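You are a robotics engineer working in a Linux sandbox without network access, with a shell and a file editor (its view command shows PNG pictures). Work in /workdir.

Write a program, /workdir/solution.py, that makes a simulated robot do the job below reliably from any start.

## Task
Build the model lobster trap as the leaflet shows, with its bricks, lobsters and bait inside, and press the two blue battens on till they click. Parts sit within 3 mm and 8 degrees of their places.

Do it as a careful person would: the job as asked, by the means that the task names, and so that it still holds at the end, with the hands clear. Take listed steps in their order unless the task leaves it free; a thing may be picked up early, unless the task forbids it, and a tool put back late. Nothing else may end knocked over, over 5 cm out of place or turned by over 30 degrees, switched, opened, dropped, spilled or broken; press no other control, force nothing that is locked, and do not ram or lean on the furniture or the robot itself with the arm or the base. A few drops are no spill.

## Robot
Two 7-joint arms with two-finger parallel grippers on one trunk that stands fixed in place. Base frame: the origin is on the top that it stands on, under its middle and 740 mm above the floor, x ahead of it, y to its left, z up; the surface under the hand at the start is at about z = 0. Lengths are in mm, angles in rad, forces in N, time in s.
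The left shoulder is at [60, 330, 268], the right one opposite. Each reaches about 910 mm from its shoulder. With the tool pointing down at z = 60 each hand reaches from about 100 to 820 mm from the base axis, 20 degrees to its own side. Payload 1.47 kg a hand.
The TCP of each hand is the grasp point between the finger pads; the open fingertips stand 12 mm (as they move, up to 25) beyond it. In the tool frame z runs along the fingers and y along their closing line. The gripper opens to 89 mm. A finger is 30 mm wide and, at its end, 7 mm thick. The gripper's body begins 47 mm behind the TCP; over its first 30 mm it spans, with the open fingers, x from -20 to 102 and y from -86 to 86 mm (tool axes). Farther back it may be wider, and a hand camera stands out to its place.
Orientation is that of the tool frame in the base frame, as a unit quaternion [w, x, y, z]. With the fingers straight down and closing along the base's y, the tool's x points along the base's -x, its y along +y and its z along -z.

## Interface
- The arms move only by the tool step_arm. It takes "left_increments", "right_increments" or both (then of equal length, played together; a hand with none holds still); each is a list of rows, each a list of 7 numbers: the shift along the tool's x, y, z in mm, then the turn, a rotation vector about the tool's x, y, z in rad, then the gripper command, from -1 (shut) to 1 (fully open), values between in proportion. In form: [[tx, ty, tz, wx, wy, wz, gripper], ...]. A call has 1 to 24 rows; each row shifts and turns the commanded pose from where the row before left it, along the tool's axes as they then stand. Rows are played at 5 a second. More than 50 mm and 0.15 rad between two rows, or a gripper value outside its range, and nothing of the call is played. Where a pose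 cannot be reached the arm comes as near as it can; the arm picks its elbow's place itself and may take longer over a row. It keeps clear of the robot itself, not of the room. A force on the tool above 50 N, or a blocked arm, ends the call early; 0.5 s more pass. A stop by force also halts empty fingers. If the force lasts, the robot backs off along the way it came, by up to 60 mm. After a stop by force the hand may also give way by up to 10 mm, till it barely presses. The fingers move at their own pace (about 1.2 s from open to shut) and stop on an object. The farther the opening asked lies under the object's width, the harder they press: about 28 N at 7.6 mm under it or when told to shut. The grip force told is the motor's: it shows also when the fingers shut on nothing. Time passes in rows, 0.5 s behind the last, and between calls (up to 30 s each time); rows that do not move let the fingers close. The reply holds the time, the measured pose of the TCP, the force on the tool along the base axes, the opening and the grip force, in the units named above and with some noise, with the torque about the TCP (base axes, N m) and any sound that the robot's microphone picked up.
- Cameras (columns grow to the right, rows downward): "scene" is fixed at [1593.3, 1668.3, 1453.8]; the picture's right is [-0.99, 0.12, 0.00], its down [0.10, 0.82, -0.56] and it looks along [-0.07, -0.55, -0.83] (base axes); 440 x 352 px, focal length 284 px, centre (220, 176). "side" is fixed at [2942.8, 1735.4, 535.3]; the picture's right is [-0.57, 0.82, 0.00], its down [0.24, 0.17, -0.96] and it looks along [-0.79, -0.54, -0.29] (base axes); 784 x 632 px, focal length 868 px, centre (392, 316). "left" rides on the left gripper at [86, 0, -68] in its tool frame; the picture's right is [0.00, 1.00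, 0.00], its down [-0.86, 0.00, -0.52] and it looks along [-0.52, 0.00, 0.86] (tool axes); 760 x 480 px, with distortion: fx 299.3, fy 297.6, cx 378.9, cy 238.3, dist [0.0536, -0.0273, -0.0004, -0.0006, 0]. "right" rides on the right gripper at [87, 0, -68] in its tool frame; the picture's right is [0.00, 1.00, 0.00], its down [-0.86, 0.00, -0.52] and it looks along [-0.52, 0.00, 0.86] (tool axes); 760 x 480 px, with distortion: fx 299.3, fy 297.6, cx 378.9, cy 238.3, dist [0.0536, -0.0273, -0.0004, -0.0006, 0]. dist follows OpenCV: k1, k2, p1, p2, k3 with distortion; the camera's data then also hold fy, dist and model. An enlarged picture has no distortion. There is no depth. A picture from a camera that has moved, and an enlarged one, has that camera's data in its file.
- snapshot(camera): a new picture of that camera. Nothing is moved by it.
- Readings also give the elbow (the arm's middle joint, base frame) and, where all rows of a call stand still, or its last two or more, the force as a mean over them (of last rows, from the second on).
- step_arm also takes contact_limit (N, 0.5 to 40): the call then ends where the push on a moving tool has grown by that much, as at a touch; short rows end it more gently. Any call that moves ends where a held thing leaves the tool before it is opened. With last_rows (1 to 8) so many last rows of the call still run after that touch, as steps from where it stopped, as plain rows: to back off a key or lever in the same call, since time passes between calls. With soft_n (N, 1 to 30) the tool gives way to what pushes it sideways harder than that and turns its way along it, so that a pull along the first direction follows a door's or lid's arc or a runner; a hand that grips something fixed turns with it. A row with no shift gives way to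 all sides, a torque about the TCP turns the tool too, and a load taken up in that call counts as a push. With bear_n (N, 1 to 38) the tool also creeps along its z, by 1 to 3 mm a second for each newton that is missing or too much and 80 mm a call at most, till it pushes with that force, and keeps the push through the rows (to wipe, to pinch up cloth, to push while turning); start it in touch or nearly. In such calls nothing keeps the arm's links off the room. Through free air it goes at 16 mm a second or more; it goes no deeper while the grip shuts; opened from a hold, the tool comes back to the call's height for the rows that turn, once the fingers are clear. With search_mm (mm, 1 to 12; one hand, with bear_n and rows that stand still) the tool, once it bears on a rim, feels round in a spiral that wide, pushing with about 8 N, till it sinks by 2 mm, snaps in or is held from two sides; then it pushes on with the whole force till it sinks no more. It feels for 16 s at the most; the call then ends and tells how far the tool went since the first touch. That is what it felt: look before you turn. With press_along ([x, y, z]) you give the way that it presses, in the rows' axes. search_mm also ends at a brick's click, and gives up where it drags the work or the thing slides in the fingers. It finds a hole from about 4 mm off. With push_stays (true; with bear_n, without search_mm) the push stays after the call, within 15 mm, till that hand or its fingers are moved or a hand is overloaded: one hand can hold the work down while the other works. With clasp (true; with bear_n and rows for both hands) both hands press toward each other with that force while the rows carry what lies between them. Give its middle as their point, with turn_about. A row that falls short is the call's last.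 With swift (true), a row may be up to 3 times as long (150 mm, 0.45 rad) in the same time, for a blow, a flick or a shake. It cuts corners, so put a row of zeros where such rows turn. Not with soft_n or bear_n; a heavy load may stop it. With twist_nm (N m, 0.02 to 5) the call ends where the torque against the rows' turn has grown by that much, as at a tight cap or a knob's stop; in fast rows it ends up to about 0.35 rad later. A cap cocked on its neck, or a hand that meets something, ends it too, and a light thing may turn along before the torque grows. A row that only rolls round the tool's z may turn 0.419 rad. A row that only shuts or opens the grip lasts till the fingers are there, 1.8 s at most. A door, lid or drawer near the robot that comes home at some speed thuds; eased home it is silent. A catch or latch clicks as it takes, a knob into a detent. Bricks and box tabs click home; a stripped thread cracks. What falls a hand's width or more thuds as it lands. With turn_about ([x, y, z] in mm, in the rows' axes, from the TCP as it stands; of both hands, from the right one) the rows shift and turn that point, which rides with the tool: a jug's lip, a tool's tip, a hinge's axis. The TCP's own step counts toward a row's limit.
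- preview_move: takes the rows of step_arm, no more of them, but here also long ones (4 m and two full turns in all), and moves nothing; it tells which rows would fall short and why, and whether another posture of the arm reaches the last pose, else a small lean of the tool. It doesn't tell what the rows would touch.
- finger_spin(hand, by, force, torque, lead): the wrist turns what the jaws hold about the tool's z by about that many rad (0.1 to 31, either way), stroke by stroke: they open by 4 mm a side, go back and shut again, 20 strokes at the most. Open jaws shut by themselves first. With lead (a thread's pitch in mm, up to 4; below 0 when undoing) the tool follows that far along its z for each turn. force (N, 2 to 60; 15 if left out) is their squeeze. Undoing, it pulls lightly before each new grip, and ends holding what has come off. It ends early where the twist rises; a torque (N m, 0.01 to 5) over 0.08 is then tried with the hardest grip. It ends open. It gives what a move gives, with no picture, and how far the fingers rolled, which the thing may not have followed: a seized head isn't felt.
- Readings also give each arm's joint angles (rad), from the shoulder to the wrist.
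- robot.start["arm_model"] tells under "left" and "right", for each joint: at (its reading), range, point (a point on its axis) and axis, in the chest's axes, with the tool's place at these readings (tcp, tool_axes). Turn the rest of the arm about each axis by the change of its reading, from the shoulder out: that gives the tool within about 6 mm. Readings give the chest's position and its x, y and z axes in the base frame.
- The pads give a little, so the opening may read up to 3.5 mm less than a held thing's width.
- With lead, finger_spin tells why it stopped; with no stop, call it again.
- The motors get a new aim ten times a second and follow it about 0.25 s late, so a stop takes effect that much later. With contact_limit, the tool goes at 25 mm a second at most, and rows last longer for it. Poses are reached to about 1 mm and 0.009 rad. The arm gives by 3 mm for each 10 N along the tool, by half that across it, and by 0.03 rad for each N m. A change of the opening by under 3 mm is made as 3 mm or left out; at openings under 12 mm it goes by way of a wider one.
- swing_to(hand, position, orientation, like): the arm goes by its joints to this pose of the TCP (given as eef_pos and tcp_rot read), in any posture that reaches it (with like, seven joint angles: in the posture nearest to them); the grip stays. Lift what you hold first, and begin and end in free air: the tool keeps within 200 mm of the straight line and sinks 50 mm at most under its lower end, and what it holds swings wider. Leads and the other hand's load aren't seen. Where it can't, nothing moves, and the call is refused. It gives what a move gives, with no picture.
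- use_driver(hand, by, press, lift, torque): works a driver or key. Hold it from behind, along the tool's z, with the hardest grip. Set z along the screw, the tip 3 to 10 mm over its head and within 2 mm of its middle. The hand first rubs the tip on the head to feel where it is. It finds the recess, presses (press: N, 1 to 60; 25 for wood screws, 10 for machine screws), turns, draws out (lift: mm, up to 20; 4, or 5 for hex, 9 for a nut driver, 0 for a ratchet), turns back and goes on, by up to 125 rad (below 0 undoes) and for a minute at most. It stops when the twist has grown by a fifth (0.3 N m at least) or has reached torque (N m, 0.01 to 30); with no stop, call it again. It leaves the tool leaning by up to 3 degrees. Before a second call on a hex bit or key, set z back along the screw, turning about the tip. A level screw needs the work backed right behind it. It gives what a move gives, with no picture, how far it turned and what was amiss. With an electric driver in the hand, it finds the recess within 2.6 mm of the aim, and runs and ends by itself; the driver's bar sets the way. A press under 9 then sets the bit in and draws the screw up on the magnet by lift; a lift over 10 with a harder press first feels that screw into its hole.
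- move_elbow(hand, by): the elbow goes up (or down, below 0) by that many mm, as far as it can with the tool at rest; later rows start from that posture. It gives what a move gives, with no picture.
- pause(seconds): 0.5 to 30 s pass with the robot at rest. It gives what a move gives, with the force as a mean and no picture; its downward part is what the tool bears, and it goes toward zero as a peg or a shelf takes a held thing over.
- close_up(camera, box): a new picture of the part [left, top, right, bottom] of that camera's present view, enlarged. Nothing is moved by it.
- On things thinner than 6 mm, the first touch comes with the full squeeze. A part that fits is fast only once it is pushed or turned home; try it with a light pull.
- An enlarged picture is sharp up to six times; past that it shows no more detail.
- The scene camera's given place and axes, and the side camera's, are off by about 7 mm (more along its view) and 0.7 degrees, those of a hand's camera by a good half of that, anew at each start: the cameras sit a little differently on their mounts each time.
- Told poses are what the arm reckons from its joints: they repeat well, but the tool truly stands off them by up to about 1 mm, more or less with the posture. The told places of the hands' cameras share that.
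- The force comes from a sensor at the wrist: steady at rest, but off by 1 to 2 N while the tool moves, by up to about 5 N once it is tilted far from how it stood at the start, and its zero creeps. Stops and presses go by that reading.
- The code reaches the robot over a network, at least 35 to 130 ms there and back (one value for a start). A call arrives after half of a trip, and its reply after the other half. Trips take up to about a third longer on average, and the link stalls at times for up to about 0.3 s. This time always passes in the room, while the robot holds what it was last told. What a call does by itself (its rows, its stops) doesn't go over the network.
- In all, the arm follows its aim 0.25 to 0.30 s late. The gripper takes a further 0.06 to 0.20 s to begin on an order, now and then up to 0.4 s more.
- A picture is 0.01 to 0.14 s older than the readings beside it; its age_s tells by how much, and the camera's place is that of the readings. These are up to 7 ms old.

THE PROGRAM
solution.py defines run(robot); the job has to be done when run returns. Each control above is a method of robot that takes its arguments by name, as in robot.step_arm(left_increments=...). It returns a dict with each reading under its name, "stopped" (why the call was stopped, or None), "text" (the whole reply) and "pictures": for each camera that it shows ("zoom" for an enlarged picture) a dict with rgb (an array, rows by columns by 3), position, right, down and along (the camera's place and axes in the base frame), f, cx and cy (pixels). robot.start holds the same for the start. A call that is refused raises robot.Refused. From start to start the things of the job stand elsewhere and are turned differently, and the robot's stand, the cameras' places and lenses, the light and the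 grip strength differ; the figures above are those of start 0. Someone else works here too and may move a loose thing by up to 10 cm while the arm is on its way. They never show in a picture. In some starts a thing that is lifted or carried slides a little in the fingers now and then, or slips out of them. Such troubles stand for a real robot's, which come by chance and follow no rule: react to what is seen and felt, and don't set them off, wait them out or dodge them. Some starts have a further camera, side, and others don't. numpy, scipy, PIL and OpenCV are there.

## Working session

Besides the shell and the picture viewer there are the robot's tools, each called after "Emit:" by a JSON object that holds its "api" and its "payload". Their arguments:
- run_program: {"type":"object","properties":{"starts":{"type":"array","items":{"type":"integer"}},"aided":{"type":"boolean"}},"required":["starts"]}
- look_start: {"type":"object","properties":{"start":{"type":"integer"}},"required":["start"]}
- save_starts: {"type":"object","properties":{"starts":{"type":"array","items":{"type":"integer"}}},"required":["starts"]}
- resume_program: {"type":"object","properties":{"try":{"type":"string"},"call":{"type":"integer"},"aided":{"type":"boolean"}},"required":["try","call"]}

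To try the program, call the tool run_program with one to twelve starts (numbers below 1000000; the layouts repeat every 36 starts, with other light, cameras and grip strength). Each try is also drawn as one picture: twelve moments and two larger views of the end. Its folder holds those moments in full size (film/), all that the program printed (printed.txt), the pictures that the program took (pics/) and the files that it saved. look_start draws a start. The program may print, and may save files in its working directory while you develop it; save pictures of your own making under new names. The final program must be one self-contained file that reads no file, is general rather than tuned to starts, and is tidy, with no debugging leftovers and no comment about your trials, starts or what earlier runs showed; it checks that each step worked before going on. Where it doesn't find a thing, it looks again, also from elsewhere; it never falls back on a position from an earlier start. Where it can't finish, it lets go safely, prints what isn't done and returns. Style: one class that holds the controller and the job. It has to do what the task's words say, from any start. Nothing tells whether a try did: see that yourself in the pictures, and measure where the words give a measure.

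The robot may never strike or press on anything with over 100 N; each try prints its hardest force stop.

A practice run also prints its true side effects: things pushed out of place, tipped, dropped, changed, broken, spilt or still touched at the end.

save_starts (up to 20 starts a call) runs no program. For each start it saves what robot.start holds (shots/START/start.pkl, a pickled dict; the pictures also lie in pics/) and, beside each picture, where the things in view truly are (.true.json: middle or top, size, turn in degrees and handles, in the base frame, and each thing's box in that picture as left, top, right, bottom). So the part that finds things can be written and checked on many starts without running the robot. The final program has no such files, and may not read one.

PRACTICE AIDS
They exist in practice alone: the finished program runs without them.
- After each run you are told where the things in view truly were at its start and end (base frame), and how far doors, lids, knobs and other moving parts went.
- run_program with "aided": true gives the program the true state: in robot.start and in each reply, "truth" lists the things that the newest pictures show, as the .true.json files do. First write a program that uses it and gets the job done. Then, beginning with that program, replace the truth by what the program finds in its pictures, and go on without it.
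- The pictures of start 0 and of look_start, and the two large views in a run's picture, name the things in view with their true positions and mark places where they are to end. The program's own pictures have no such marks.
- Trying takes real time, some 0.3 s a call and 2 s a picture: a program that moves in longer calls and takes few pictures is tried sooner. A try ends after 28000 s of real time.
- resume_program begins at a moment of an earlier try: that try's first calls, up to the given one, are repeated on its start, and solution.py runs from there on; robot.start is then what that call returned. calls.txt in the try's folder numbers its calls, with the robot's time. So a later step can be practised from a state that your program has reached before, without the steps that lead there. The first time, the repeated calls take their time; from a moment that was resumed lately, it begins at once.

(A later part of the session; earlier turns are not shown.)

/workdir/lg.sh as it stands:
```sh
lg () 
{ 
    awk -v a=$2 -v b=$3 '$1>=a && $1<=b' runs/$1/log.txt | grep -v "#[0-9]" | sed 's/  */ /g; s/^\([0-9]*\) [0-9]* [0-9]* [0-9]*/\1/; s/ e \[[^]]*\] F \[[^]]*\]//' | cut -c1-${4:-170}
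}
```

```bash
cd /workdir && for r in 019_start6 019_start20 019_start15 023_start100 023_start102 023_start132 023_start133 023_start27 023_start59; do echo "== $r"; grep -E "> (step|swin)|plan|slipped" runs/$r/log.txt | awk '/plan/{p=$0} {a[NR]=$0} /slipped/{print p; print a[NR-3]; print a[NR-2]; print a[NR-1]}' | sed 's/  */ /g; s/^\([0-9]* [0-9]*\) [0-9]* [0-9]*/\1/; s/ q3 .* L[-0-9]*//; s/ e \[[^]]*\]//; s/the held thing left.*//' | cut -c1-150; done
```

```text
== 019_start6
290 576 plan right 0.68 18 28 [ 599.69 -253.1 29.49] z [ 0. 0. -1.] to [564.6 33.2 106. ] z [ 0. 0. -1.] True
298 592 > step r 3 8 [ 599.8 -253. 53. ] F [ 0. 0.1 -0.8] g 28.3 
299 593 > step r 1 [ 600. -253. 53.] F [-0.1 -0.2 -0.7] g 18.1 
300 596 > step r 11 [ 600.1 -253.1 137.6] F [-0.1 -0.2 -0.2] g 0.0 stopped in row 9 (right hand): 
308 612 plan right 0.68 18 28 [ 599.41 -253.26 29.51] z [-0. 0. -1.] to [564.6 33.2 106. ] z [ 0. 0. -1.] True
315 629 > step r 3 8 [ 599.3 -253.4 52.9] F [ 0. 0.1 -0.9] g 28.3 
316 630 > step r 1 [ 599.3 -253.3 52.9] F [ 0.1 0. -1. ] g 18.1 
317 632 > step r 11 [ 600.3 -253.5 157.4] F [ 0.1 -0.1 -0.8] g 0.0 stopped in row 10 (right hand): 
414 808 plan left 2.36 30 40 [406.49 588.76 14.66] z [ 0.71 0. -0.71] to [563.09 51.03 137. ] z [ 0.7 0.06 -0.71] True
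425 840 > step r 17 [ 380.2 -519.7 379.4] F [ 0.2 0.2 -0.8] g 88.8 
426 844 > step l 14 [404.6 586.6 359.7] F [-0.2 0.3 -0.3] g 29.6 
427 845 > swin l 0 [422. 568.1 353.2] F [ 0.8 0.4 -0.5] g 0.0 heard: thud | stopped (left hand): 
== 019_start20
199 422 plan left 0.44 16 26 [435.27 304.69 60.34] z [ 0. -0. -1.] to [495.63 -96.15 63. ] z [-0. 0. -1.] True
207 440 > step l 11 8 [434.6 305.5 106.5] F [ 0.1 -0.2 -1.1] g 26.0 
208 441 > step l 1 [434.4 305.5 106.3] F [ 0. -0.2 -1. ] g 16.0 
209 444 > step l 12 [434.1 305.9 184.4] F [ 0. -0.1 -1.3] g 0.0 stopped in row 9 (left hand): 
260 534 plan left 0.12 16 26 [435.52 259.97 52.16] z [ 0. 0. -1.] to [503.3 18.36 55. ] z [ 0. -0. -1.] True
268 547 > step l 1 [434.3 261. 106. ] F [ 0. -0.5 -1.1] g 16.0 
269 550 > step l 12 [433.8 260.9 241.9] F [ 0.1 -0.1 -1.2] g 10.0 heard: thud
270 550 > step l 12 [433.7 260.9 241.6] F [ 0.1 0. -1.1] g 0.0 stopped in row 1 (left hand): 
== 019_start15
177 406 plan left 0.77 5 15 [ 381.09 -228.05 52.08] z [-0.01 -0. -1. ] to [604.48 53.99 54. ] z [ 0. 0. -1.] True
184 419 > step l 7 8 [ 382.5 -228.9 103.2] F [-0.3 0.3 0.7] g 14.8 
185 421 > step l 1 [ 382.5 -228.7 102.8] F [0.1 0.3 0.6] g 4.8 
186 423 > step l 12 [ 383.1 -228.7 155.7] F [0. 0.3 0.8] g 0.0 stopped in row 8 (left hand): 
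== 023_start100
375 738 plan left 0.34 30 40 [559.4 375.99 51.17] z [-0. 0. -1.] to [484.68 -29.22 137. ] z [-0. -0. -1.] True
384 758 > step l 1 [559.3 376.7 57. ] F [ 0. -0.2 0.6] g 30.0 
385 761 > step l 12 [559.9 376.7 190.7] F [ 0.2 -0.9 0.6] g 30.0 
386 764 > step l 15 [505.7 82.4 190.2] F [ 0.3 -0.7 0.5] g 0.0 heard: thud | stopped in row 10 (left hand): 
== 023_start102
371 728 plan left 2.41 30 40 [457.89 482.7 14.59] z [-0.71 0. -0.71] to [473.86 -41.28 137. ] z [-0.04 -0.71 -0.71] True
379 749 > step l 1 [457.7 482.1 29.3] F [-0.6 0.9 -0.1] g 29.5 
380 752 > step l 12 [457.7 482. 169.8] F [-0.4 1.1 -0.5] g 29.5 
381 754 > step l 21 [460.7 370.5 173.2] F [-0.2 1.2 -0.3] g 0.0 heard: thud | stopped in row 6 (left hand): 
== 023_start132
187 425 plan right 0.1 5 15 [ 384.69 -331.78 51.79] z [-0. -0. -1.] to [419.03 -49.92 54. ] z [-0. 0. -1.] True
196 446 > step r 8 8 [ 384.7 -330.5 101.7] F [ 0. -0.1 0.2] g 16.0 
197 447 > step r 1 [ 384.6 -330.5 101.6] F [-0.2 -0.1 1. ] g 4.8 
198 449 > step r 12 [ 385.4 -330.4 159.6] F [-0.2 0.2 0.2] g 0.0 stopped in row 8 (right hand): 
== 023_start133
114 268 plan left 1.36 56 66 [546.8 289.8 26.54] z [ 0. -0. -1.] to [570.93 -45.88 14. ] z [ 0. -0. -1.] True
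123 293 > step l 4 8 [546.9 289.5 47.9] F [ 0.3 -0.5 -0.2] g 65.5 
124 294 > step l 1 [547. 289.5 48.2] F [ 0.6 -0.6 0.1] g 55.9 
125 297 > step l 12 [547.4 290.1 169.7] F [ 0.6 -0.6 -0.4] g 23.2 stopped in row 12 (left hand): 
426 859 plan left 2.34 30 40 [557.38 508.06 14.61] z [ 0.04 -0.71 -0.71] to [524.23 15.6 137. ] z [-0.41 -0.58 -0.71] True
462 930 > step r 2 [368.1 73. 288.7] F [-0.1 0.9 0.1] g 88.8 
463 932 > step l 8 [535.3 26.9 185.9] F [ 0.3 0.9 -1.5] g 29.7 
464 938 > step l 24 [551.3 413. 172.8] F [ 0.6 1.6 -0.7] g 0.0 heard: thud, thud | stopped in row 24 (left hand): 
== 023_start27
224 488 plan left 0.24 16 26 [420.91 251.98 60.46] z [ 0. -0. -1.] to [573. -35.91 63. ] z [-0. 0. -1.] True
233 507 > step l 11 8 [419.8 252.5 106.6] F [ 0. -0.2 -0.4] g 26.1 
234 508 > step l 1 [419.7 252.5 106.6] F [-0.2 -0.3 -0.2] g 16.0 
235 511 > step l 12 [419.1 252.2 238.4] F [ 0.3 0. -0.3] g 0.0 stopped in row 11 (left hand): 
306 638 plan right 0.57 18 28 [ 496.35 -329. 29.71] z [ 0. -0. -1.] to [460.04 -61.51 106. ] z [ 0. 0. -1.] True
313 654 > step r 3 8 [ 496.6 -330.1 52.6] F [-0.1 -0.3 0.6] g 28.5 
314 655 > step r 1 [ 496.7 -330.1 52.6] F [-0.2 -0.3 0.6] g 17.9 
315 658 > step r 11 [ 496.4 -330.1 158.5] F [-0.2 -0.4 0.6] g 0.0 stopped in row 10 (right hand): 
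== 023_start59
124 306 plan left 1.21 56 66 [359.15 127.32 26.62] z [ 0. -0. -1.] to [456.53 85.32 14. ] z [-0. -0. -1.] True
132 327 > step l 3 8 [358.9 126.9 48.4] F [-0.3 -0.8 0.3] g 65.7 
133 329 > step l 1 [358.8 126.9 48.4] F [-0.4 -0.8 0.4] g 56.1 
134 331 > step l 12 [358.6 127.2 81.4] F [-0.3 -0.5 -0.1] g 14.4 stopped in row 6 (left hand): 
```

```bash
cd /workdir && python acc.py 023 2>&1 | cut -c1-150 | head -70
```

```text
bead24 12 slide med [-0.18 -0.13  0.13] err med [ 0.17 -0.09  0.43] sd [1.01 0.58 0.42]
     [ 0.4  0.5 -3.6] [ 0.  -0.6  0.4] [19. 32.]
     [-2.5  1.2 -1. ] [ 3.6 -1.5  0.5] [39. 30.]
lobster21 24 slide med [-0.25 -0.14 -0.43] err med [0.09 0.08 0.81] sd [0.62 0.53 0.45]
     [-1.6 -0.1 -1.8] [1.9 0.5 1.1] [39. 42.]
     [-0.8 -0.  -3.1] [1.8 0.4 1.4] [39. 54.]
brick24 14 slide med [-0.32  0.1  -0.5 ] err med [ 0.3  -0.2   0.61] sd [0.89 0.56 0.38]
     [-0.7  0.1  2.4] [-0.1 -0.3  0.1] [102.  66.]
     [-0.1 -0.  -4.4] [1.8 0.7 0.7] [39. 83.]
     [-2.5 -0.8 -0.6] [2.6 0.6 0.7] [ 39. 111.]
side panel5 24 slide med [-0.32  0.15 -0.42] err med [-0.04 -0.07  1.03] sd [0.57 0.94 0.49]
     [-0.9  0.2  2.7] [-1.   0.1  1. ] [100.  94.]
     [-1.   0.4 15.3] [ 0.3 -0.   0.1] [133. 110.]
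     [ 1.5  2.2 -1.7] [-1.6 -2.8  0.4] [ 39. 144.]
     [ 1.   2.1 -0.7] [-0.  -2.7  0.8] [ 39. 156.]
     [-0.1 -0.3  2.9] [-1.1  0.6  2.2] [59. 99.]
end frame16 24 slide med [-0.16 -0.16 -0.34] err med [-0.3   0.15  0.58] sd [0.71 0.54 0.48]
     [-1.  -0.3  3.1] [0.2 0.7 0.1] [ 26. 114.]
     [-0.6  0.2  4.6] [ 0.8 -0.2 -0.1] [ 27. 117.]
     [ 2.1 -1.4 -1.6] [-2.5  1.4  0.2] [ 39. 168.]
     [ 0.7 -1.5 -2.4] [-1.7  0.8  0.6] [ 39. 180.]
net frame16 12 slide med [ 0.22  0.   -0.55] err med [-0.14 -0.12  0.71] sd [0.63 0.55 0.53]
     [-0.  -0.1  3.4] [ 0.5 -0.2  0.1] [ 26. 138.]
     [ 2.3 -1.5 -0.6] [-1.6  1.3  0.5] [ 39. 192.]
     [-1.8 -0.1 -1.4] [0.7 0.1 1.9] [ 53. 147.]
lath18 47 slide med [-0.05 -0.07 -0.3 ] err med [-0.07  0.09  0.54] sd [0.58 0.51 0.48]
     [ 0.5 -0.5  2.2] [-0.1  0.9  0.3] [ 19. 164.]
     [-2.2 -0.4  0.3] [0.8 0.3 0.1] [ 27. 203.]
     [ 3.3  2.  -0.4] [-1.6 -2.4  0. ] [ 39. 204.]
     [-1.6  0.  -2.5] [1.3 0.4 1.8] [ 39. 216.]
     [-2.5  0.3 -1.1] [1.7 0.1 0.7] [ 39. 228.]
buoy30 11 slide med [-0.09  0.07 -0.55] err med [-0.1  -0.04  1.02] sd [0.65 0.31 0.4 ]
     [-1.4 -0.5  1.6] [-0.3  0.6  0.9] [132. 205.]
     [-2.6 -0.2 -0.6] [0.2 0.5 1. ] [ 59. 207.]
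brick56 13 slide med [-0.35 -0.17 -0.11] err med [0.08 0.1  0.44] sd [0.54 0.43 0.5 ]
     [ 0.6 -0.1  3.8] [-0.2 -0.1  0.5] [27. 66.]
     [-1.2 -0.5 -2.7] [1.1 0.6 1. ] [39. 66.]
```

```bash
cd /workdir && grep -h " mount" runs/023*/log.txt | sed 's/  */ /g' | cut -c1-190 | awk 'NR%2==0'; echo; grep "mount\|locate" runs/023_start39/log.txt | head -6 | sed 's/  */ /g' | cut -c1-200; . ./lg.sh; lg 023_start39 22 38 150; ls runs | grep -c 023
```

```text
34 92 14 133 mount [ 3.02 -3.75 -4.64 3.01 0.27 4.77] [ 0.14 -3.4 -0.78 1.42 0.29 1.97] [484.61 -28.71 23. ] [ 0.07 -0.06] [ 0.06 -0.03]
34 92 14 134 mount [ 1.76 -1.75 11.79 -1.91 -3.47 2.27] [-0.84 2.07 4.85 0.67 -0.62 0.65] [474.42 -40.78 23. ] [-0.11 0.06] [ 0.02 -0.05]
34 93 14 142 mount [ 1.41 -4.62 2.06 1.18 -3.22 -1.16] [-1.98 1.03 7.95 2.97 -0. 1.52] [498.44 -47.04 23. ] [ 0.08 -0.07] [ 0.07 -0.07]
34 92 14 138 mount [-3.38 -0.69 -4.72 -0.35 -1.94 -5.55] [-2.32 1.94 4.54 3.44 -2.28 -1.7 ] [524.1 16.03 23. ] [-0.04 -0.01] [-0.04 -0. ]
35 94 14 144 mount [ 4.06 -0.76 -4.91 1.03 3.31 5.78] [ 1.15 -2.28 6.92 -0.35 1.85 -0.98] [580.29 -58.35 23. ] [ 0.03 -0.06] [-0.03 -0.03]
34 92 14 132 mount [-3.79 1.52 2.78 2.08 -0.55 0.2 ] [ -1.44 -0.99 5.03 -11.05 -2.83 -2.65] [503.64 -40.23 23. ] [ 0.07 -0.03] [ 0.06 -0.03]
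34 92 14 134 mount [ 0.34 -1.11 -0.13 5.01 0.3 6.67] [-2.15 -2.56 0.13 -2. -7.24 1.13] [ 549.92 -111.42 23. ] [ 0.1 -0.09] [ 0.02 -0.02]
33 88 13 122 mount [-4.04 -6.01 4.43 -0.46 -3.48 2.3 ] [ -0.95 -0.74 -13.15 3.49 -1.54 2.12] [482.55 52.4 23. ] [ 0.01 -0. ] [-0.02 0. ]
34 94 14 139 mount [ 2.17 -2.53 2.19 -3.45 1.25 -4.48] [ 4.3 0.83 2.95 5.17 -2.98 2.67] [456.34 -44.86 23. ] [0. 0.01] [-0.03 0.03]
34 91 14 138 mount [-4.48 -4.48 11.81 4.76 -6.98 6.07] [-1.16 -1.06 3.91 -4.4 -0.13 -3.61] [440.39 -26.44 23. ] [ 0.07 -0.04] [0.03 0.02]
34 92 14 144 mount [ 3.65 -2.24 3.92 -0.19 2.97 15.41] [0.23 2.59 7.24 4.99 1.4 0.27] [530.85 75.8 23. ] [-0.03 0.06] [0. 0.03]
33 94 15 149 mount [-2.96 -2.44 3.17 -5.23 -2.31 -3.93] [-1.96 -1.24 -3.03 -4.15 2.59 -2.44] [461.06 7.03 23. ] [ 0.08 -0.06] [ 0.11 -0.07]

22 52 5 77 locate #0 floor [0, 1, 2, 3, 4, 5, 6, 7] 0.59/0.98[441. -25. 23.]
22 52 6 79 mount [-4.77 -7.16 7.95 -0.52 -5.53 6.58] [-2.09 -0.4 3.4 -3.46 1.34 -6.78] [439.2 -27.52 23. ] [ 0.07 -0.04] [0.03 0.02]
22 52 10 86 locate #1 leaflet [0, 1, 2, 3, 4, 5, 6, 7] 0.61/0.65[ 291. -314. 135.]
22 52 12 89 locate #2 tray [0, 1, 2, 3, 4, 5, 6, 7] 0.69/0.74[ 686. -213. 9.] 0.65/0.82[250. 200. 8.]
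34 91 14 138 mount [-4.48 -4.48 11.81 4.76 -6.98 6.07] [-1.16 -1.06 3.91 -4.4 -0.13 -3.61] [440.39 -26.44 23. ] [ 0.07 -0.04] [0.03 0.02]
49 124 16 184 locate #3 bead [12, 13, 14] 0.10/0.00[ 839. -230. 28.] 0.06/0.00[ 616. -119. 32.]
22 > step r 14 [ 380. -520.1 380.5] g 88.8 q3 -0.37 q7 -1.98 L9309 
22 mount [-4.77 -7.16 7.95 -0.52 -5.53 6.58] [-2.09 -0.4 3.4 -3.46 1.34 -6.78] [439.2 -27.52 23. ] [ 0.07 -0.04] [0.03 0.02]
22 inspect [439.2 -27.52 23. ] 160 2 
23 > step l 20 [408.7 -79.7 196.8] g 88.8 q3 0.35 q7 -1.31 L284 
25 > step l 24 [485. 11.5 196.3] g 88.8 q3 0.01 q7 1.49 L337 
26 > step l 2 [484.9 11.5 196.4] g 88.8 q3 0.01 q7 1.49 L337 
27 inspect [439.2 -27.52 23. ] 160 2 
27 park left False 
28 > step l 19 [379.2 519.8 380.8] g 88.8 q3 -0.52 q7 1.75 L443 
29 > move l 0 16.53512717455976 [379.1 519.6 380.8] g 88.8 q3 -0.48 q7 1.74 L442 
30 > step r 19 [428.2 32. 196.7] g 88.8 q3 0.33 q7 -1.07 L26 
32 > step r 24 [469.3 -80.3 196.7] g 88.8 q3 0.14 q7 1.76 L31 
33 > step r 2 [469.3 -80.3 196.7] g 88.8 q3 0.14 q7 1.76 L31 
34 mount [-4.48 -4.48 11.81 4.76 -6.98 6.07] [-1.16 -1.06 3.91 -4.4 -0.13 -3.61] [440.39 -26.44 23. ] [ 0.07 -0.04] [0.03 0.02]
34 inspect [ 686.4 -212.73 8.96] 230
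35 > step r 16 [ 489.6 -376.9 358. ] g 88.8 q3 -0.19 q7 2.33 L31 
37 > step r 24 [ 490.1 -170.4 357.7] g 88.8 q3 -0.08 q7 -0.25 L37 
38 > step r 16 [489.9 -48.7 358.2] g 88.8 q3 0.06 q7 -1.83 L31 
12
```

```bash
cd /workdir && ls && wc -l src/*.py && cat src/a_geom.py src/b_parts.py
```

```text
__pycache__
acc.py
build.py
cols.pkl
colstat.py
cr.py
cs.py
cs2.py
dev.py
grid.py
lg.sh
meas_floor.py
meas_parts.py
measure.py
mont.py
old_geom.py
pics
refit.py
rp.py
runlist.txt
runs
shots
sm.sh
solution.py
src
src_012
src_015
src_019
src_023
start0
sub.py
t1.py
t10.py
t11.py
t12.py
t13.py
t14.py
t15.py
t16.py
t17.py
t18.py
t19.py
t2.py
t20.py
t21.py
t22.py
t23.py
t24.py
t25.py
t26.py
t27.py
t28.py
t29.py
t3.py
t30.py
t31.py
t32.py
t33.py
t4.py
t5.py
t6.py
t7.py
t8.py
t9.py
t_all.py
t_arm.py
t_col.py
t_col2.py
t_col3.py
t_fall.py
t_plan.py
t_short.py
t_stock.py
t_survey.py
truthsum.py
truthsum2.py
v
xlib.py
   187 src/a_geom.py
   132 src/b_parts.py
   195 src/c_arm.py
   581 src/d_sight.py
   151 src/e_plan.py
   901 src/f_job.py
   115 src/z_dev.py
  2262 total
from contextlib import contextmanager, suppress
from functools import lru_cache
from itertools import islice, product
from types import SimpleNamespace as Record

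import cv2
import numpy as np
from scipy.optimize import least_squares
from scipy.spatial import ConvexHull
from scipy.spatial.transform import Rotation

X, Y, Z = np.eye(3)
WOOD = ("wood",)


# ---------------------------------------------------------------- rigid poses (4 x 4, mm)

def turn(vector):
    return cv2.Rodrigues(np.asarray(vector, float))[0]


def turn_vector(matrix):
    return Rotation.from_matrix(matrix).as_rotvec()


def pose(position=(0, 0, 0), axes=None, yaw=0.0):
    result = np.eye(4)
    result[:3, :3] = turn(Z * yaw) @ (np.eye(3) if axes is None else axes)
    result[:3, 3] = position
    return result


def invert(p):
    return pose(-p[:3, :3].T @ p[:3, 3], p[:3, :3].T)


def shifted(p, by):
    return pose(p[:3, 3] + by, p[:3, :3])


def apply(p, points):
    return np.asarray(points, float) @ p[:3, :3].T + p[:3, 3]


def twisted(p, twist):
    """The pose moved by a shift and a turn, both in its own axes."""
    return p @ pose(twist[:3], turn(twist[3:]))


def twist_between(a, b):
    step = invert(a) @ b
    return np.r_[step[:3, 3], turn_vector(step[:3, :3])]


def upright(axes):
    """The nearest true rotation."""
    left, _, right = np.linalg.svd(np.asarray(axes, float))
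    return left @ right


def unit(v):
    return v / np.maximum(np.linalg.norm(v, axis=-1, keepdims=True), 1e-9)


# ---------------------------------------------------------------- shapes made of convex solids

def solid(corners, spacing=2.5):
    """A convex solid with points along its edges.

    An edge point is a row: place, tangent, the two face normals, whether the edge is sharp (smooth ones show only
    as outlines) and how far it lies sunk under its face.
    """
    hull = ConvexHull(corners)
    normals = hull.equations[:, :3]
    rows = []
    for i, (face, neighbours) in enumerate(zip(hull.simplices, hull.neighbors)):
        for k, j in enumerate(neighbours):
            bend = normals[i] @ normals[j]
            if j > i and bend < 0.9999:
                a, b = hull.points[np.delete(face, k)]
                length = np.linalg.norm(b - a)
                count = max(1, int(round(length / spacing)))
                rows += [np.r_[a + (b - a) * (n + 0.5) / count, (b - a) / length, normals[i], normals[j],
                               bend < 0.75, 0] for n in range(count)]
    planes = hull.equations[np.unique(hull.equations.round(4), axis=0, return_index=True)[1]]
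    return Record(corners=hull.points[hull.vertices], planes=planes, edges=np.array(rows))


def box(x, y, z, spacing=2.5):
    return solid([(a, b, c) for a in x for b in y for c in z], spacing)


def circle(radius, count):
    angles = np.arange(count) * 2 * np.pi / count
    return radius * np.c_[np.cos(angles), np.sin(angles), np.zeros(count)]


def lathe(x, y, profile, count=20):
    return solid(np.vstack([circle(radius, count) + (x, y, z) for radius, z in profile]))


def ring(x, y, z, radius, facing=1, sunk=1.0):
    """Edge points of a hole's rim, which lies sunk under the face at z."""
    out = circle(1.0, 16)
    normal = np.tile(Z * facing, (16, 1))
    return np.c_[out * radius + (x, y, z - facing * sunk), np.cross(Z, out), normal, normal, np.ones(16),
                 np.full(16, sunk)]


def blob(middle, radii, yaw=0.0):
    """An ellipsoid with a flat top and bottom."""
    corners = np.vstack([circle(np.sqrt(1 - h * h), 12) + (0, 0, h / 0.85) for h in (-0.85, -0.45, 0, 0.45, 0.85)])
    return solid(apply(pose(middle, yaw=yaw), corners * radii), 2.0)


def shape(solids, rings=(), colours=WOOD):
    corners = np.vstack([s.corners for s in solids])
    size = np.ptp(corners, axis=0)
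    inner = [s.corners.mean(0) + (s.corners - s.corners.mean(0)) * share for s in solids for share in (0.3, 0.6)]
    return Record(solids=solids, corners=corners, edges=np.vstack([s.edges for s in solids] + list(rings)),
                  colours=colours, hue=colours[:1], inner=thinned(np.vstack(inner), 150), middle=corners.min(0) + size / 2,
                  radius=np.linalg.norm(size) / 2)


def joined(bodies):
    """One shape from several, given as (shape, pose)."""
    def moved(rows, where):
        return np.c_[apply(where, rows[:, :3]), (rows[:, 3:12].reshape(-1, 3) @ where[:3, :3].T).reshape(-1, 9),
                     rows[:, 12:]]

    solids = [Record(corners=apply(where, s.corners), planes=s.planes @ invert(where), edges=np.zeros((0, 14)))
              for form, where in bodies for s in form.solids]
    return shape(solids, [moved(form.edges, where) for form, where in bodies])


def thinned(rows, most):
    return rows if len(rows) <= most else rows[np.linspace(0, len(rows) - 1, most).astype(int)]


def surface(solids, spacing):
    """Points spread over the faces of solids."""
    points = []
    for part in solids:
        for a, b, c in part.corners[ConvexHull(part.corners).simplices]:
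            count = int(max(np.linalg.norm(u - v) for u, v in ((a, b), (b, c), (c, a))) / spacing) + 1
            i, j = np.triu_indices(count + 1)
            points.append(a + np.outer(i / count, b - a) + np.outer(1 - j / count, c - a))
    points = np.vstack([part.corners for part in solids] + points)
    return points[np.unique(np.floor(points / spacing), axis=0, return_index=True)[1]]


def depth_in(solids, points):
    """How far each point lies inside the solids (below 0: outside)."""
    return -np.min([(points @ part.planes[:, :3].T + part.planes[:, 3]).max(1) for part in solids], axis=0)


def span(middle, width):
    return middle - width / 2, middle + width / 2


# ---------------------------------------------------------------- height maps

def relief(bodies, middle, half, step, growth):
    """The height of the table and of bodies (shape, pose) round a point; the bodies are widened by growth."""
    corner, count = np.asarray(middle[:2], float) - half, int(2 * half / step) + 1
    heights = np.zeros((count, count))
    for form, where in bodies:
        for part in form.solids:
            corners = apply(where, part.corners)
            low = np.clip(np.ceil((corners[:, :2].min(0) - growth - corner) / step), 0, count).astype(int)
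            high = np.clip(np.floor((corners[:, :2].max(0) + growth - corner) / step) + 1, 0, count).astype(int)
            if (high > low).all():
                normals = part.planes[:, :3] @ where[:3, :3].T
                level = normals @ where[:3, 3] - part.planes[:, 3] + growth * np.hypot(normals[:, 0], normals[:, 1])
                x, y = (corner[k] + step * np.arange(low[k], high[k]) for k in (0, 1))
                rise = np.where(np.abs(normals[:, 2]) < 1e-5, 1e-5, normals[:, 2])
                z = (level - x[:, None, None] * normals[:, 0] - y[:, None] * normals[:, 1]) / rise
                top = np.minimum(z[..., rise > 0].min(2), corners[:, 2].max())
                patch = heights[low[0]:high[0], low[1]:high[1]]
                patch[:] = np.maximum(patch, np.where(top >= z[..., rise < 0].max(2), top, 0))
    return Record(corner=corner, step=step, heights=heights)


def headroom(ground, points):
    """The least height of each set of points above a height map."""
    cells = np.clip(np.rint((points[..., :2] - ground.corner) / ground.step).astype(int), 0, len(ground.heights) - 1)
    return (points[..., 2] - ground.heights[cells[..., 0], cells[..., 1]]).min(-1)


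# ---------------------------------------------------------------- the kit (each part's origin lies where it is seated)

SIDES = (-1, 1)
PEGS = (-54, -18, 18, 54)
TRAY_TOP = 18


def floor_shape():
    solids = [box((-129, 129), span(35.5 * n, 31), (0, 5)) for n in range(-2, 3)]
    solids += [box(span(x, 24), (-y, y), (5, 20)) for x, y in ((-115, 90), (0, 72), (115, 90))]
    for x, y, outer, inner, top in ((-57.4, 53, (67.3, 35.6), (57.6, 25.4), 11), (56, 36, (39.8, 22), (27, 9.3), 15)):
        for middle in (-y, y):
            for s in SIDES:
                solids += [box(span(x, outer[0]), (middle + s * inner[1] / 2, middle + s * outer[1] / 2), (5, top)),
                           box((x + s * inner[0] / 2, x + s * outer[0] / 2), span(middle, outer[1]), (5, top))]
    holes = [(x, s * y) for s in SIDES for x, y in ((-115, 80), (-115, 58), (0, 58), (115, 58), (115, 80))]
    return shape(solids + [lathe(-57.5, 0, [(2, 5), (2, 44), (1, 46)], 8)], [ring(x, y, 20, 3.8) for x, y in holes])


def posts(apart, thickness, height):
    return [part for x in (-apart, apart) for part in (box(span(x, 14), span(0, thickness), (0, height)),
                                                       lathe(x, 0, [(2.2, -12), (3.5, -9.5), (3.5, 0)], 12))]


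def frame_shape(rails, pegs, rings):
    return shape(posts(58, 16, 68) + [box((-68, 68), (-8, 8), (68, 82))] + [box((-51, 51), (-2, 2), z) for z in rails]
                 + [lathe(x, 0, [(2.5, 82), (2.5, 96), (1.5, 98)], 12) for x in pegs], rings)


def bevelled(length, width, height, bevel=0.28):
    """A block whose outline is a little smaller than its faces, since its edges are rounded."""
    return box(span(0, length - 2 * bevel), span(0, width - 2 * bevel), (bevel, height - bevel))


def strip_shape(length, width, height, holes, radius, colours):
    rings = [ring(x, 0, z, radius, facing, 0.7) for x in holes for z, facing in ((height, 1), (0, -1))]
    return shape([bevelled(length, width, height)], rings, colours)


def lobster_shape():
    solids = [blob((3.1, 0, 7.8), (17, 10.6, 6.9)), blob((-16.3, 0, 6.1), (6.3, 9.4, 6.4)),
              blob((-22.3, 0, 5.3), (6.3, 8.8, 5.5)), blob((-28.3, 0, 4.5), (6.3, 8.2, 4.7)),
              blob((-35.3, 0, 2.4), (5.6, 11.2, 2.6)), box((-12, 12), (-3.9, 3.9), (-9, 2))]
    for s in SIDES:
        solids += [blob((17, s * 11.4, 3.8), (8, 2.6, 2.8), s * 0.75), blob((30.4, s * 15.8, 4.8), (11, 6, 4.6), s * -0.22)]
    return shape(solids, colours=("lobster", "brick"))


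def buoy_shape():
    profiles = ([(2, -10), (3, -8), (3, 0)], [(7, 0), (7, 12.3)], [(3, 69.5), (3, 80)],
                [(11.8, 12.3), (15, 18), (15, 42), (12.3, 54.5), (4.5, 69.5)])
    return shape([lathe(0, 0, profile) for profile in profiles], colours=("buoy", "paper", "wood"))


def leaflet_shape():
    sheet = solid([(x - back, y, z) for x, z in ((0, 0), (-152, 270)) for y in (-210, 210) for back in (0, 3)], 6)
    return shape([sheet, box((-193, 0), (-210, 210), (0, 2), 6)], colours=("paper",))


def half_turns(form, axes):
    """The moves that map a shape onto itself: none, and half turns about axes through its middle."""
    return [pose()] + [pose(form.middle) @ pose(axes=turn(axis * np.pi)) @ pose(-form.middle) for axis in axes]


def lying(form, turns, supports=(0, TRAY_TOP)):
    """The poses of a shape that is turned so and lies on the table or a tray."""
    return [pose(Z * (z - (form.corners @ turn(vector)[2]).min()), turn(vector)) for vector in turns for z in supports]


def grip(axis, width, face, slides, target=None):
    """A way to pinch a part: the closing axis, the width there, the box that the pinched faces span, the shifts of
    the fingers that may be tried, and the point that they are best centred on."""
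    ticks = [np.linspace(low, high, int((high - low) / 1.5) + 1) for low, high in face]
    points = np.stack(np.meshgrid(*ticks), -1).reshape(-1, 3)
    return Record(axis=axis, width=width, points=points, slides=slides, target=points.mean(0) if target is None else target)


def kind(name, form, seats=(), flips=(), usual=(), rests=(), grips=(), entry=0.0, round_=False):
    """A sort of thing: its seats in the trap, the axes of its like turns, how it usually lies, the turns in which it
    can be laid on the table, its grips, and the height over its seat at which it starts to engage."""
    return Record(name=name, shape=form, seats=list(seats), flips=half_turns(form, flips), usual=list(usual),
                  rests=lying(form, rests, [0]), grips=grips, entry=entry, round=round_)


def make_kinds():
    level, side, end = Z * 0, X * np.pi / 2, Y * np.pi / 2
    slotted, across, middle = [pose(Z * TRAY_TOP)], np.pi / 2, (0, 0)
    near, far = (0, -5, 5, -10, 10), (0, -8, 8, -16, 16, -28, 28, -42, 42)
    tray = shape([box((-164.5, 164.5), (-134.5, 134.5), (0, TRAY_TOP), 5)], colours=("tray",))
    tray.inner = thinned(tray.edges[:, :3], 60) * (0.95, 0.94, 0) + Z * (TRAY_TOP - 2)
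    bead = shape([lathe(0, 0, [(8, 0), (12, 4), (12, 20), (6, 28)], 24)],
                 [ring(0, 0, 28, 2.7, 1, 0.7), ring(0, 0, 0, 2.7, -1, 0.7)], ("bead", "brick"))
    brick = shape([bevelled(56, 24, 18)], colours=("brick", "lobster"))
    panel = shape(posts(115, 11, 80) + [box((-108, 108), (-2.5, 2.5), (z, z + 16)) for z in (4, 34, 64)])
    end_frame, net_frame = frame_shape([(6, 22), (37, 53)], PEGS, []), frame_shape([(0, 4)], [], [ring(0, 0, 82, 3.3)])
    lath = strip_shape(256, 18, 8, (-115, 115), 3.05, WOOD)
    batten = strip_shape(136, 16, 10, PEGS, 2.8, ("batten",))
    lobster, buoy = lobster_shape(), buoy_shape()
    bar = grip(Y, 16, ((-64, 64), middle, (68, 82)), far)

    def edgewise(low, high, length=50, thickness=4):
        return grip(Z, high - low, ((-length, length), span(0, thickness), ((low + high) / 2,) * 2), far)

    return {sort.name: sort for sort in (
        kind("floor", floor_shape(), usual=[pose()]),
        kind("leaflet", leaflet_shape(), usual=[pose()]),
        kind("tray", tray, flips=[Z], usual=[pose()]),
        kind("bead", bead, [pose((-57.5, 0, 5))], [], lying(bead, [level]), [level, end],
             [grip(Y, 24, ((-3, 3), middle, (4, 20)), near)], 41, True),
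        kind("lobster", lobster, [pose((56, s * 36, 15)) for s in SIDES], [], slotted, [level],
             [grip(Y, 21, ((-18, 6), middle, (3, 12)), (0, -2, 2), np.array([-8, 0, 7.5]))], 9),
        kind("brick", brick, [pose((-57.4, s * 53, 5)) for s in SIDES], [X, Y, Z], lying(brick, [level, side]), [level],
             [grip(Y, 24, ((-28, 28), middle, (0, 18)), far[:7]), grip(X, 56, (middle, (-12, 12), (0, 18)), near),
              grip(Z, 18, ((-28, 28), (-12, 12), (9, 9)), far[:7])], 6),
        kind("side panel", panel, [pose((0, s * 80, 20)) for s in SIDES], [Z], slotted, [side],
             [grip(Y, 5, ((-64, 64), middle, (64, 80)), far)] + [edgewise(z, z + 16, 64, 5) for z in (4, 34, 64)], 12),
        kind("end frame", end_frame, [pose((s * 115, 0, 20), yaw=across) for s in SIDES], [Z], slotted, [side],
             [bar, edgewise(6, 22), edgewise(37, 53)], 12),
        kind("net frame", net_frame, [pose((0, 0, 20), yaw=across)], [Z], slotted, [side],
             [bar, edgewise(0, 4), edgewise(68, 82), edgewise(0, 82)], 12),
        kind("lath", lath, [pose((0, y, 102)) for y in PEGS], [X, Y, Z], [pose(Z * 26)], [level],
             [grip(Y, 18, ((-64, 64), middle, (0, 8)), far), edgewise(0, 8, 64, 18)], 16),
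        kind("buoy", buoy, [pose((0, 0, 102))], [], slotted + lying(buoy, [end]), [end],
             [grip(Y, 30, ((-3, 3), middle, (18, 42)), near)], 10, True),
        kind("batten", batten, [pose((s * 115, 0, 112), yaw=across) for s in SIDES], [X, Y, Z], lying(batten, [level]), [level],
             [grip(Y, 16, ((-64, 64), middle, (0, 10)), far), edgewise(0, 10, 64, 16)], 7))}


KINDS = make_kinds()
PARTS = ("bead", "lobster", "brick", "side panel", "end frame", "net frame", "lath", "buoy", "batten")  # the leaflet's order
```

```bash
cd /workdir && cat src/c_arm.py
```

```text
# ---------------------------------------------------------------- the gripper (tool axes) and the arm

OPEN = 88.8
CAMERA = pose((86.5, 0, -68), turn(Y * -0.544) @ turn(Z * np.pi / 2))


def tip_depth(gap):
    """How far the fingertips stand beyond the TCP."""
    return np.sqrt(55 ** 2 - (gap / 2 - 9) ** 2) - 30


@lru_cache(maxsize=64)
def finger_solids(gap, opened):
    """The two fingers, with the room they sweep between two openings."""
    inner, outer, low, high = gap / 2, opened / 2, tip_depth(gap), tip_depth(opened)
    solids = []
    for side in (-1, 1):
        outline = [(x, side * y, z) for y in (inner, outer + 7.5)
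                   for x, z in ((-16, high - 45), (16, high - 45), (-16, low - 2.5), (16, low - 2.5), (-13.5, low),
                                (13.5, low))]
        solids += [solid(outline), box((-9, 9), (side * (inner + 7), side * (outer + 14.5)), (high - 45, low - 7.5))]
    return solids


@lru_cache(maxsize=64)
def body_solids(gap):
    half, tip = gap / 2, tip_depth(gap)
    knuckle = min(half + 47, 86)
    solids = [solid([(a * x, b * y, z) for a in (-1, 1) for b in (-1, 1) for x, y, z in ((23, 50, -44), (39, 47, -150))]),
              box((-56, -28), (-20, 20), (-120, -78)), lathe(0, 0, [(42, -185), (42, -150)], 10)]
    for side in (-1, 1):
        solids.append(solid([(x, side * y, z) for x in (-7, 7) for y, z in (
            (half + 14, tip - 38), (knuckle, tip - 64), (knuckle, tip - 82), (45, -90), (half + 8, tip - 50))]))
        solids.append(solid([(x, side * y, z) for x in (-15, 15) for y, z in (
            (half + 2, tip - 44), (half + 19, tip - 39), (half + 22, tip - 52), (32, -58), (9, -50))]))
    return solids


CAMERA_SOLIDS = [solid(apply(CAMERA, box((-14, 14), (-13, 13), (-26, 0)).corners) - X * 7),
                 solid([(x, y, z + dz) for x, z in ((78, -88), (33, -120)) for y in (-6, 6) for dz in (-6, 6)])]
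CAMERA_SHAPE = shape(CAMERA_SOLIDS)


@lru_cache(maxsize=64)
def hand_shape(gap):
    return shape(finger_solids(gap, gap) + body_solids(gap))


@lru_cache(maxsize=64)
def hand_points(gap, opened):
    """Points on the fingers, and points on the rest of the hand."""
    return surface(finger_solids(gap, opened), 3.0), surface(body_solids(opened) + CAMERA_SOLIDS, 9.0)


def arm_of(model, chest):
    """An arm's joints in the base frame, at the readings of its model."""
    return Record(at=np.array(model["at"]), range=np.array(model["range"]), points=apply(chest, model["point"]),
                  axes=unit(np.array(model["axis"]) @ chest[:3, :3].T),
                  tool=chest @ pose(model["tcp"], upright(np.transpose(model["tool_axes"]))))


def arm_state(arm, joints):
    """Tool poses, points on the joints and their axes, for rows of joint angles."""
    moved = np.tile(np.eye(4), (len(joints), 1, 1))
    steps = Rotation.from_rotvec(((joints - arm.at)[..., None] * arm.axes).reshape(-1, 3)).as_matrix()
    steps = steps.reshape(-1, 7, 3, 3)
    points, axes = np.zeros((2, len(joints), 7, 3))
    for k in range(7):
        points[:, k] = moved[:, :3, :3] @ arm.points[k] + moved[:, :3, 3]
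        axes[:, k] = moved[:, :3, :3] @ arm.axes[k]
        moved[:, :3, :3] = moved[:, :3, :3] @ steps[:, k]
        moved[:, :3, 3] = points[:, k] - moved[:, :3, :3] @ arm.points[k]
    return moved @ arm.tool, points, axes


def leeway(arm, joints):
    """How far (rad) rows of joint angles are from the stops and from a stretched elbow."""
    return np.min([(joints - arm.range[:, 0]).min(-1), (arm.range[:, 1] - joints).min(-1), joints[..., 3] - 0.5], axis=0)


def postures(arm, targets, swivel=0.0):
    """Joint angles for tool poses, and their leeway (below 0 where out of reach).
    The elbow is on top, or swivelled outward by a roll of the upper arm."""
    offset = targets[:, :3, 3] - 150 * targets[:, :3, 2] - arm.points[1]
    joints = np.tile([0, 0.2, swivel, 1.7, 0, 1.3, 0], (len(targets), 1))
    joints[:, 0] = np.arctan2(offset[:, 1], offset[:, 0]) * arm.axes[0, 2]
    free = [0, 1, 3, 4, 5]
    for _ in range(16):
        tools, points, axes = arm_state(arm, joints)
        along = tools[:, None, :3, 2]
        miss = np.c_[(targets - tools)[:, :3, 3] / 300, (targets - tools)[:, :3, 2]]
        slope = np.concatenate([np.cross(axes, tools[:, None, :3, 3] - points) / 300, np.cross(axes, along)], 2)[:, free]
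        step = np.linalg.solve(slope @ slope.transpose(0, 2, 1) + 2e-3 * np.eye(5), slope @ miss[..., None])[..., 0]
        joints[:, free] += step / np.maximum(1, np.abs(step).max(1, keepdims=True) / 0.35)
    tools, _, axes = arm_state(arm, joints)
    joints[:, 6] = np.arctan2((np.cross(tools[:, :3, 0], targets[:, :3, 0]) * axes[:, 6]).sum(1),
                              (tools[:, :3, 0] * targets[:, :3, 0]).sum(1))
    return joints, np.where(np.abs(miss).max(1) < 0.005, leeway(arm, joints), -1)


def follow(arm, joints, path):
    """The joint angles along a path when the joints move as little as they can; None if the arm can't follow."""
    result = []
    for target in path:
        for _ in range(8):
            (tool,), (points,), (axes,) = arm_state(arm, joints[None])
            miss = np.r_[(target - tool)[:3, 3] / 300, turn_vector(target[:3, :3] @ tool[:3, :3].T)]
            slope = np.c_[np.cross(axes, tool[:3, 3] - points) / 300, axes]
            joints = joints + slope @ np.linalg.solve(slope.T @ slope + 2e-4 * np.eye(6), miss)
            if np.abs(miss).max() < 0.01:
                break
        else:
            return None
        result.append(joints)
    return np.array(result)


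HAND_BALLS = np.array([(0, 0, -165, 55), (0, 0, -105, 62), (0, 45, -62, 45), (0, -45, -62, 45), (87, 0, -80, 26),
                       (55, 0, -105, 20), (0, 28, -10, 38), (0, -28, -10, 38)], float)
COLUMN_BALLS = np.array([(60, 330 * side, z, 60) for side in (-1, 1) for z in range(20, 290, 40)], float)


def moved_balls(tools, balls):
    """Balls (x, y, z, radius) that ride with a tool, for rows of its poses."""
    return np.array([np.c_[apply(tool, balls[:, :3]), balls[:, 3]] for tool in tools])


def link_balls(arm, joints):
    """Balls that cover the links from the shoulder to the wrist, for rows of joint angles.
    The shoulder, the upper arm and the forearm each have a part that bulges toward the other arm."""
    _, points, axes = arm_state(arm, joints)
    shoulder, upper, elbow, wrist, flange = (points[:, k] for k in (1, 2, 3, 4, 6))
    lower = wrist + 0.8 * axes[:, 4] * ((elbow - wrist) * axes[:, 4]).sum(1, keepdims=True)
    inward, up, back = -np.sign(arm.points[0, 1]) * axes, unit(upper - shoulder), unit(lower - wrist)
    bulge, cuff = shoulder + 48 * inward[:, 1] + 16 * np.cross(axes[:, 1], up), wrist + 50 * inward[:, 5]
    links = ((shoulder, shoulder + 58 * inward[:, 1], 1, 56), (bulge + 15 * up, bulge + 110 * up, 3, 48),
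             (shoulder, upper, 5, 64), (upper, elbow, 1, 72), (elbow, lower, 2, 65), (lower, wrist, 5, 62),
             (cuff + 140 * back, cuff, 2, 48), (wrist, flange, 2, 58))
    return np.stack([np.c_[a + (b - a) * (n + 1) / count, np.full(len(a), radius)]
                     for a, b, count, radius in links for n in range(count)], 1)


def ball_gap(first, second):
    """The least distance between each row of balls and one set of balls."""
    apart = np.linalg.norm(first[..., None, :3] - second[:, :3], axis=-1)
    return (apart - first[..., None, 3] - second[:, 3]).min((-1, -2))


def link_gap(arm, joints, tall):
    """How far the links keep off some tall balls, for rows of joint angles."""
    return ball_gap(link_balls(arm, joints)[:, 1:10], tall)


def clear_postures(arm, targets, tall):
    """Postures with the elbow swivelled where that keeps the links off the tall balls, their leeway, and that gap."""
    joints, room = postures(arm, targets)
    gap = link_gap(arm, joints, tall)
    for swivel in (0.75, -0.5):
        tight = np.flatnonzero((gap < 15) & (room > 0))
        if len(tight):
            swivelled, slack = postures(arm, targets[tight], swivel)
            wider = link_gap(arm, swivelled, tall)
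            better = (wider > gap[tight] + 4) & (slack > 0.12)
            for old, new in ((joints, swivelled), (room, slack), (gap, wider)):
                old[tight[better]] = new[better]
    return joints, room, gap


def sag(arm, joints):
    """How far the elbow is below its highest place for the same tool pose."""
    tools, points, _ = arm_state(arm, joints[None])
    return arm_state(arm, postures(arm, tools)[0])[1][0, 3, 2] - points[0, 3, 2]


def glide(start, end, step, winding=0):
    """Poses from start to end in even rows; winding adds whole turns to the roll about the tool's z."""
    axis = np.cross(start[:3, 2], end[:3, 2])
    tilt = unit(axis) * np.arctan2(np.linalg.norm(axis), start[:3, 2] @ end[:3, 2])
    rest = (turn(tilt) @ start[:3, :3]).T @ end[:3, :3]
    roll = np.arctan2(rest[1, 0], rest[0, 0]) + 2 * np.pi * winding
    way = end[:3, 3] - start[:3, 3]
    count = int(np.ceil(max(np.linalg.norm(way) / step, np.hypot(np.linalg.norm(tilt), roll) / 0.14, 1)))
    return [pose(start[:3, 3] + way * t, turn(tilt * t) @ start[:3, :3] @ turn(Z * roll * t))
            for t in np.arange(1, count + 1) / count]


def looking(point, distance, heading, elevation, raised=0.0):
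    """The tool pose whose camera sees a point from that way, while it looks more steeply by the angle raised."""
    def ray(slope):
        return np.array([np.cos(heading) * np.cos(slope), np.sin(heading) * np.cos(slope), -np.sin(slope)])

    along, right = ray(elevation + raised), np.array([-np.sin(heading), np.cos(heading), 0])
    return pose(point - distance * ray(elevation), np.c_[right, np.cross(along, right), along]) @ invert(CAMERA)
```

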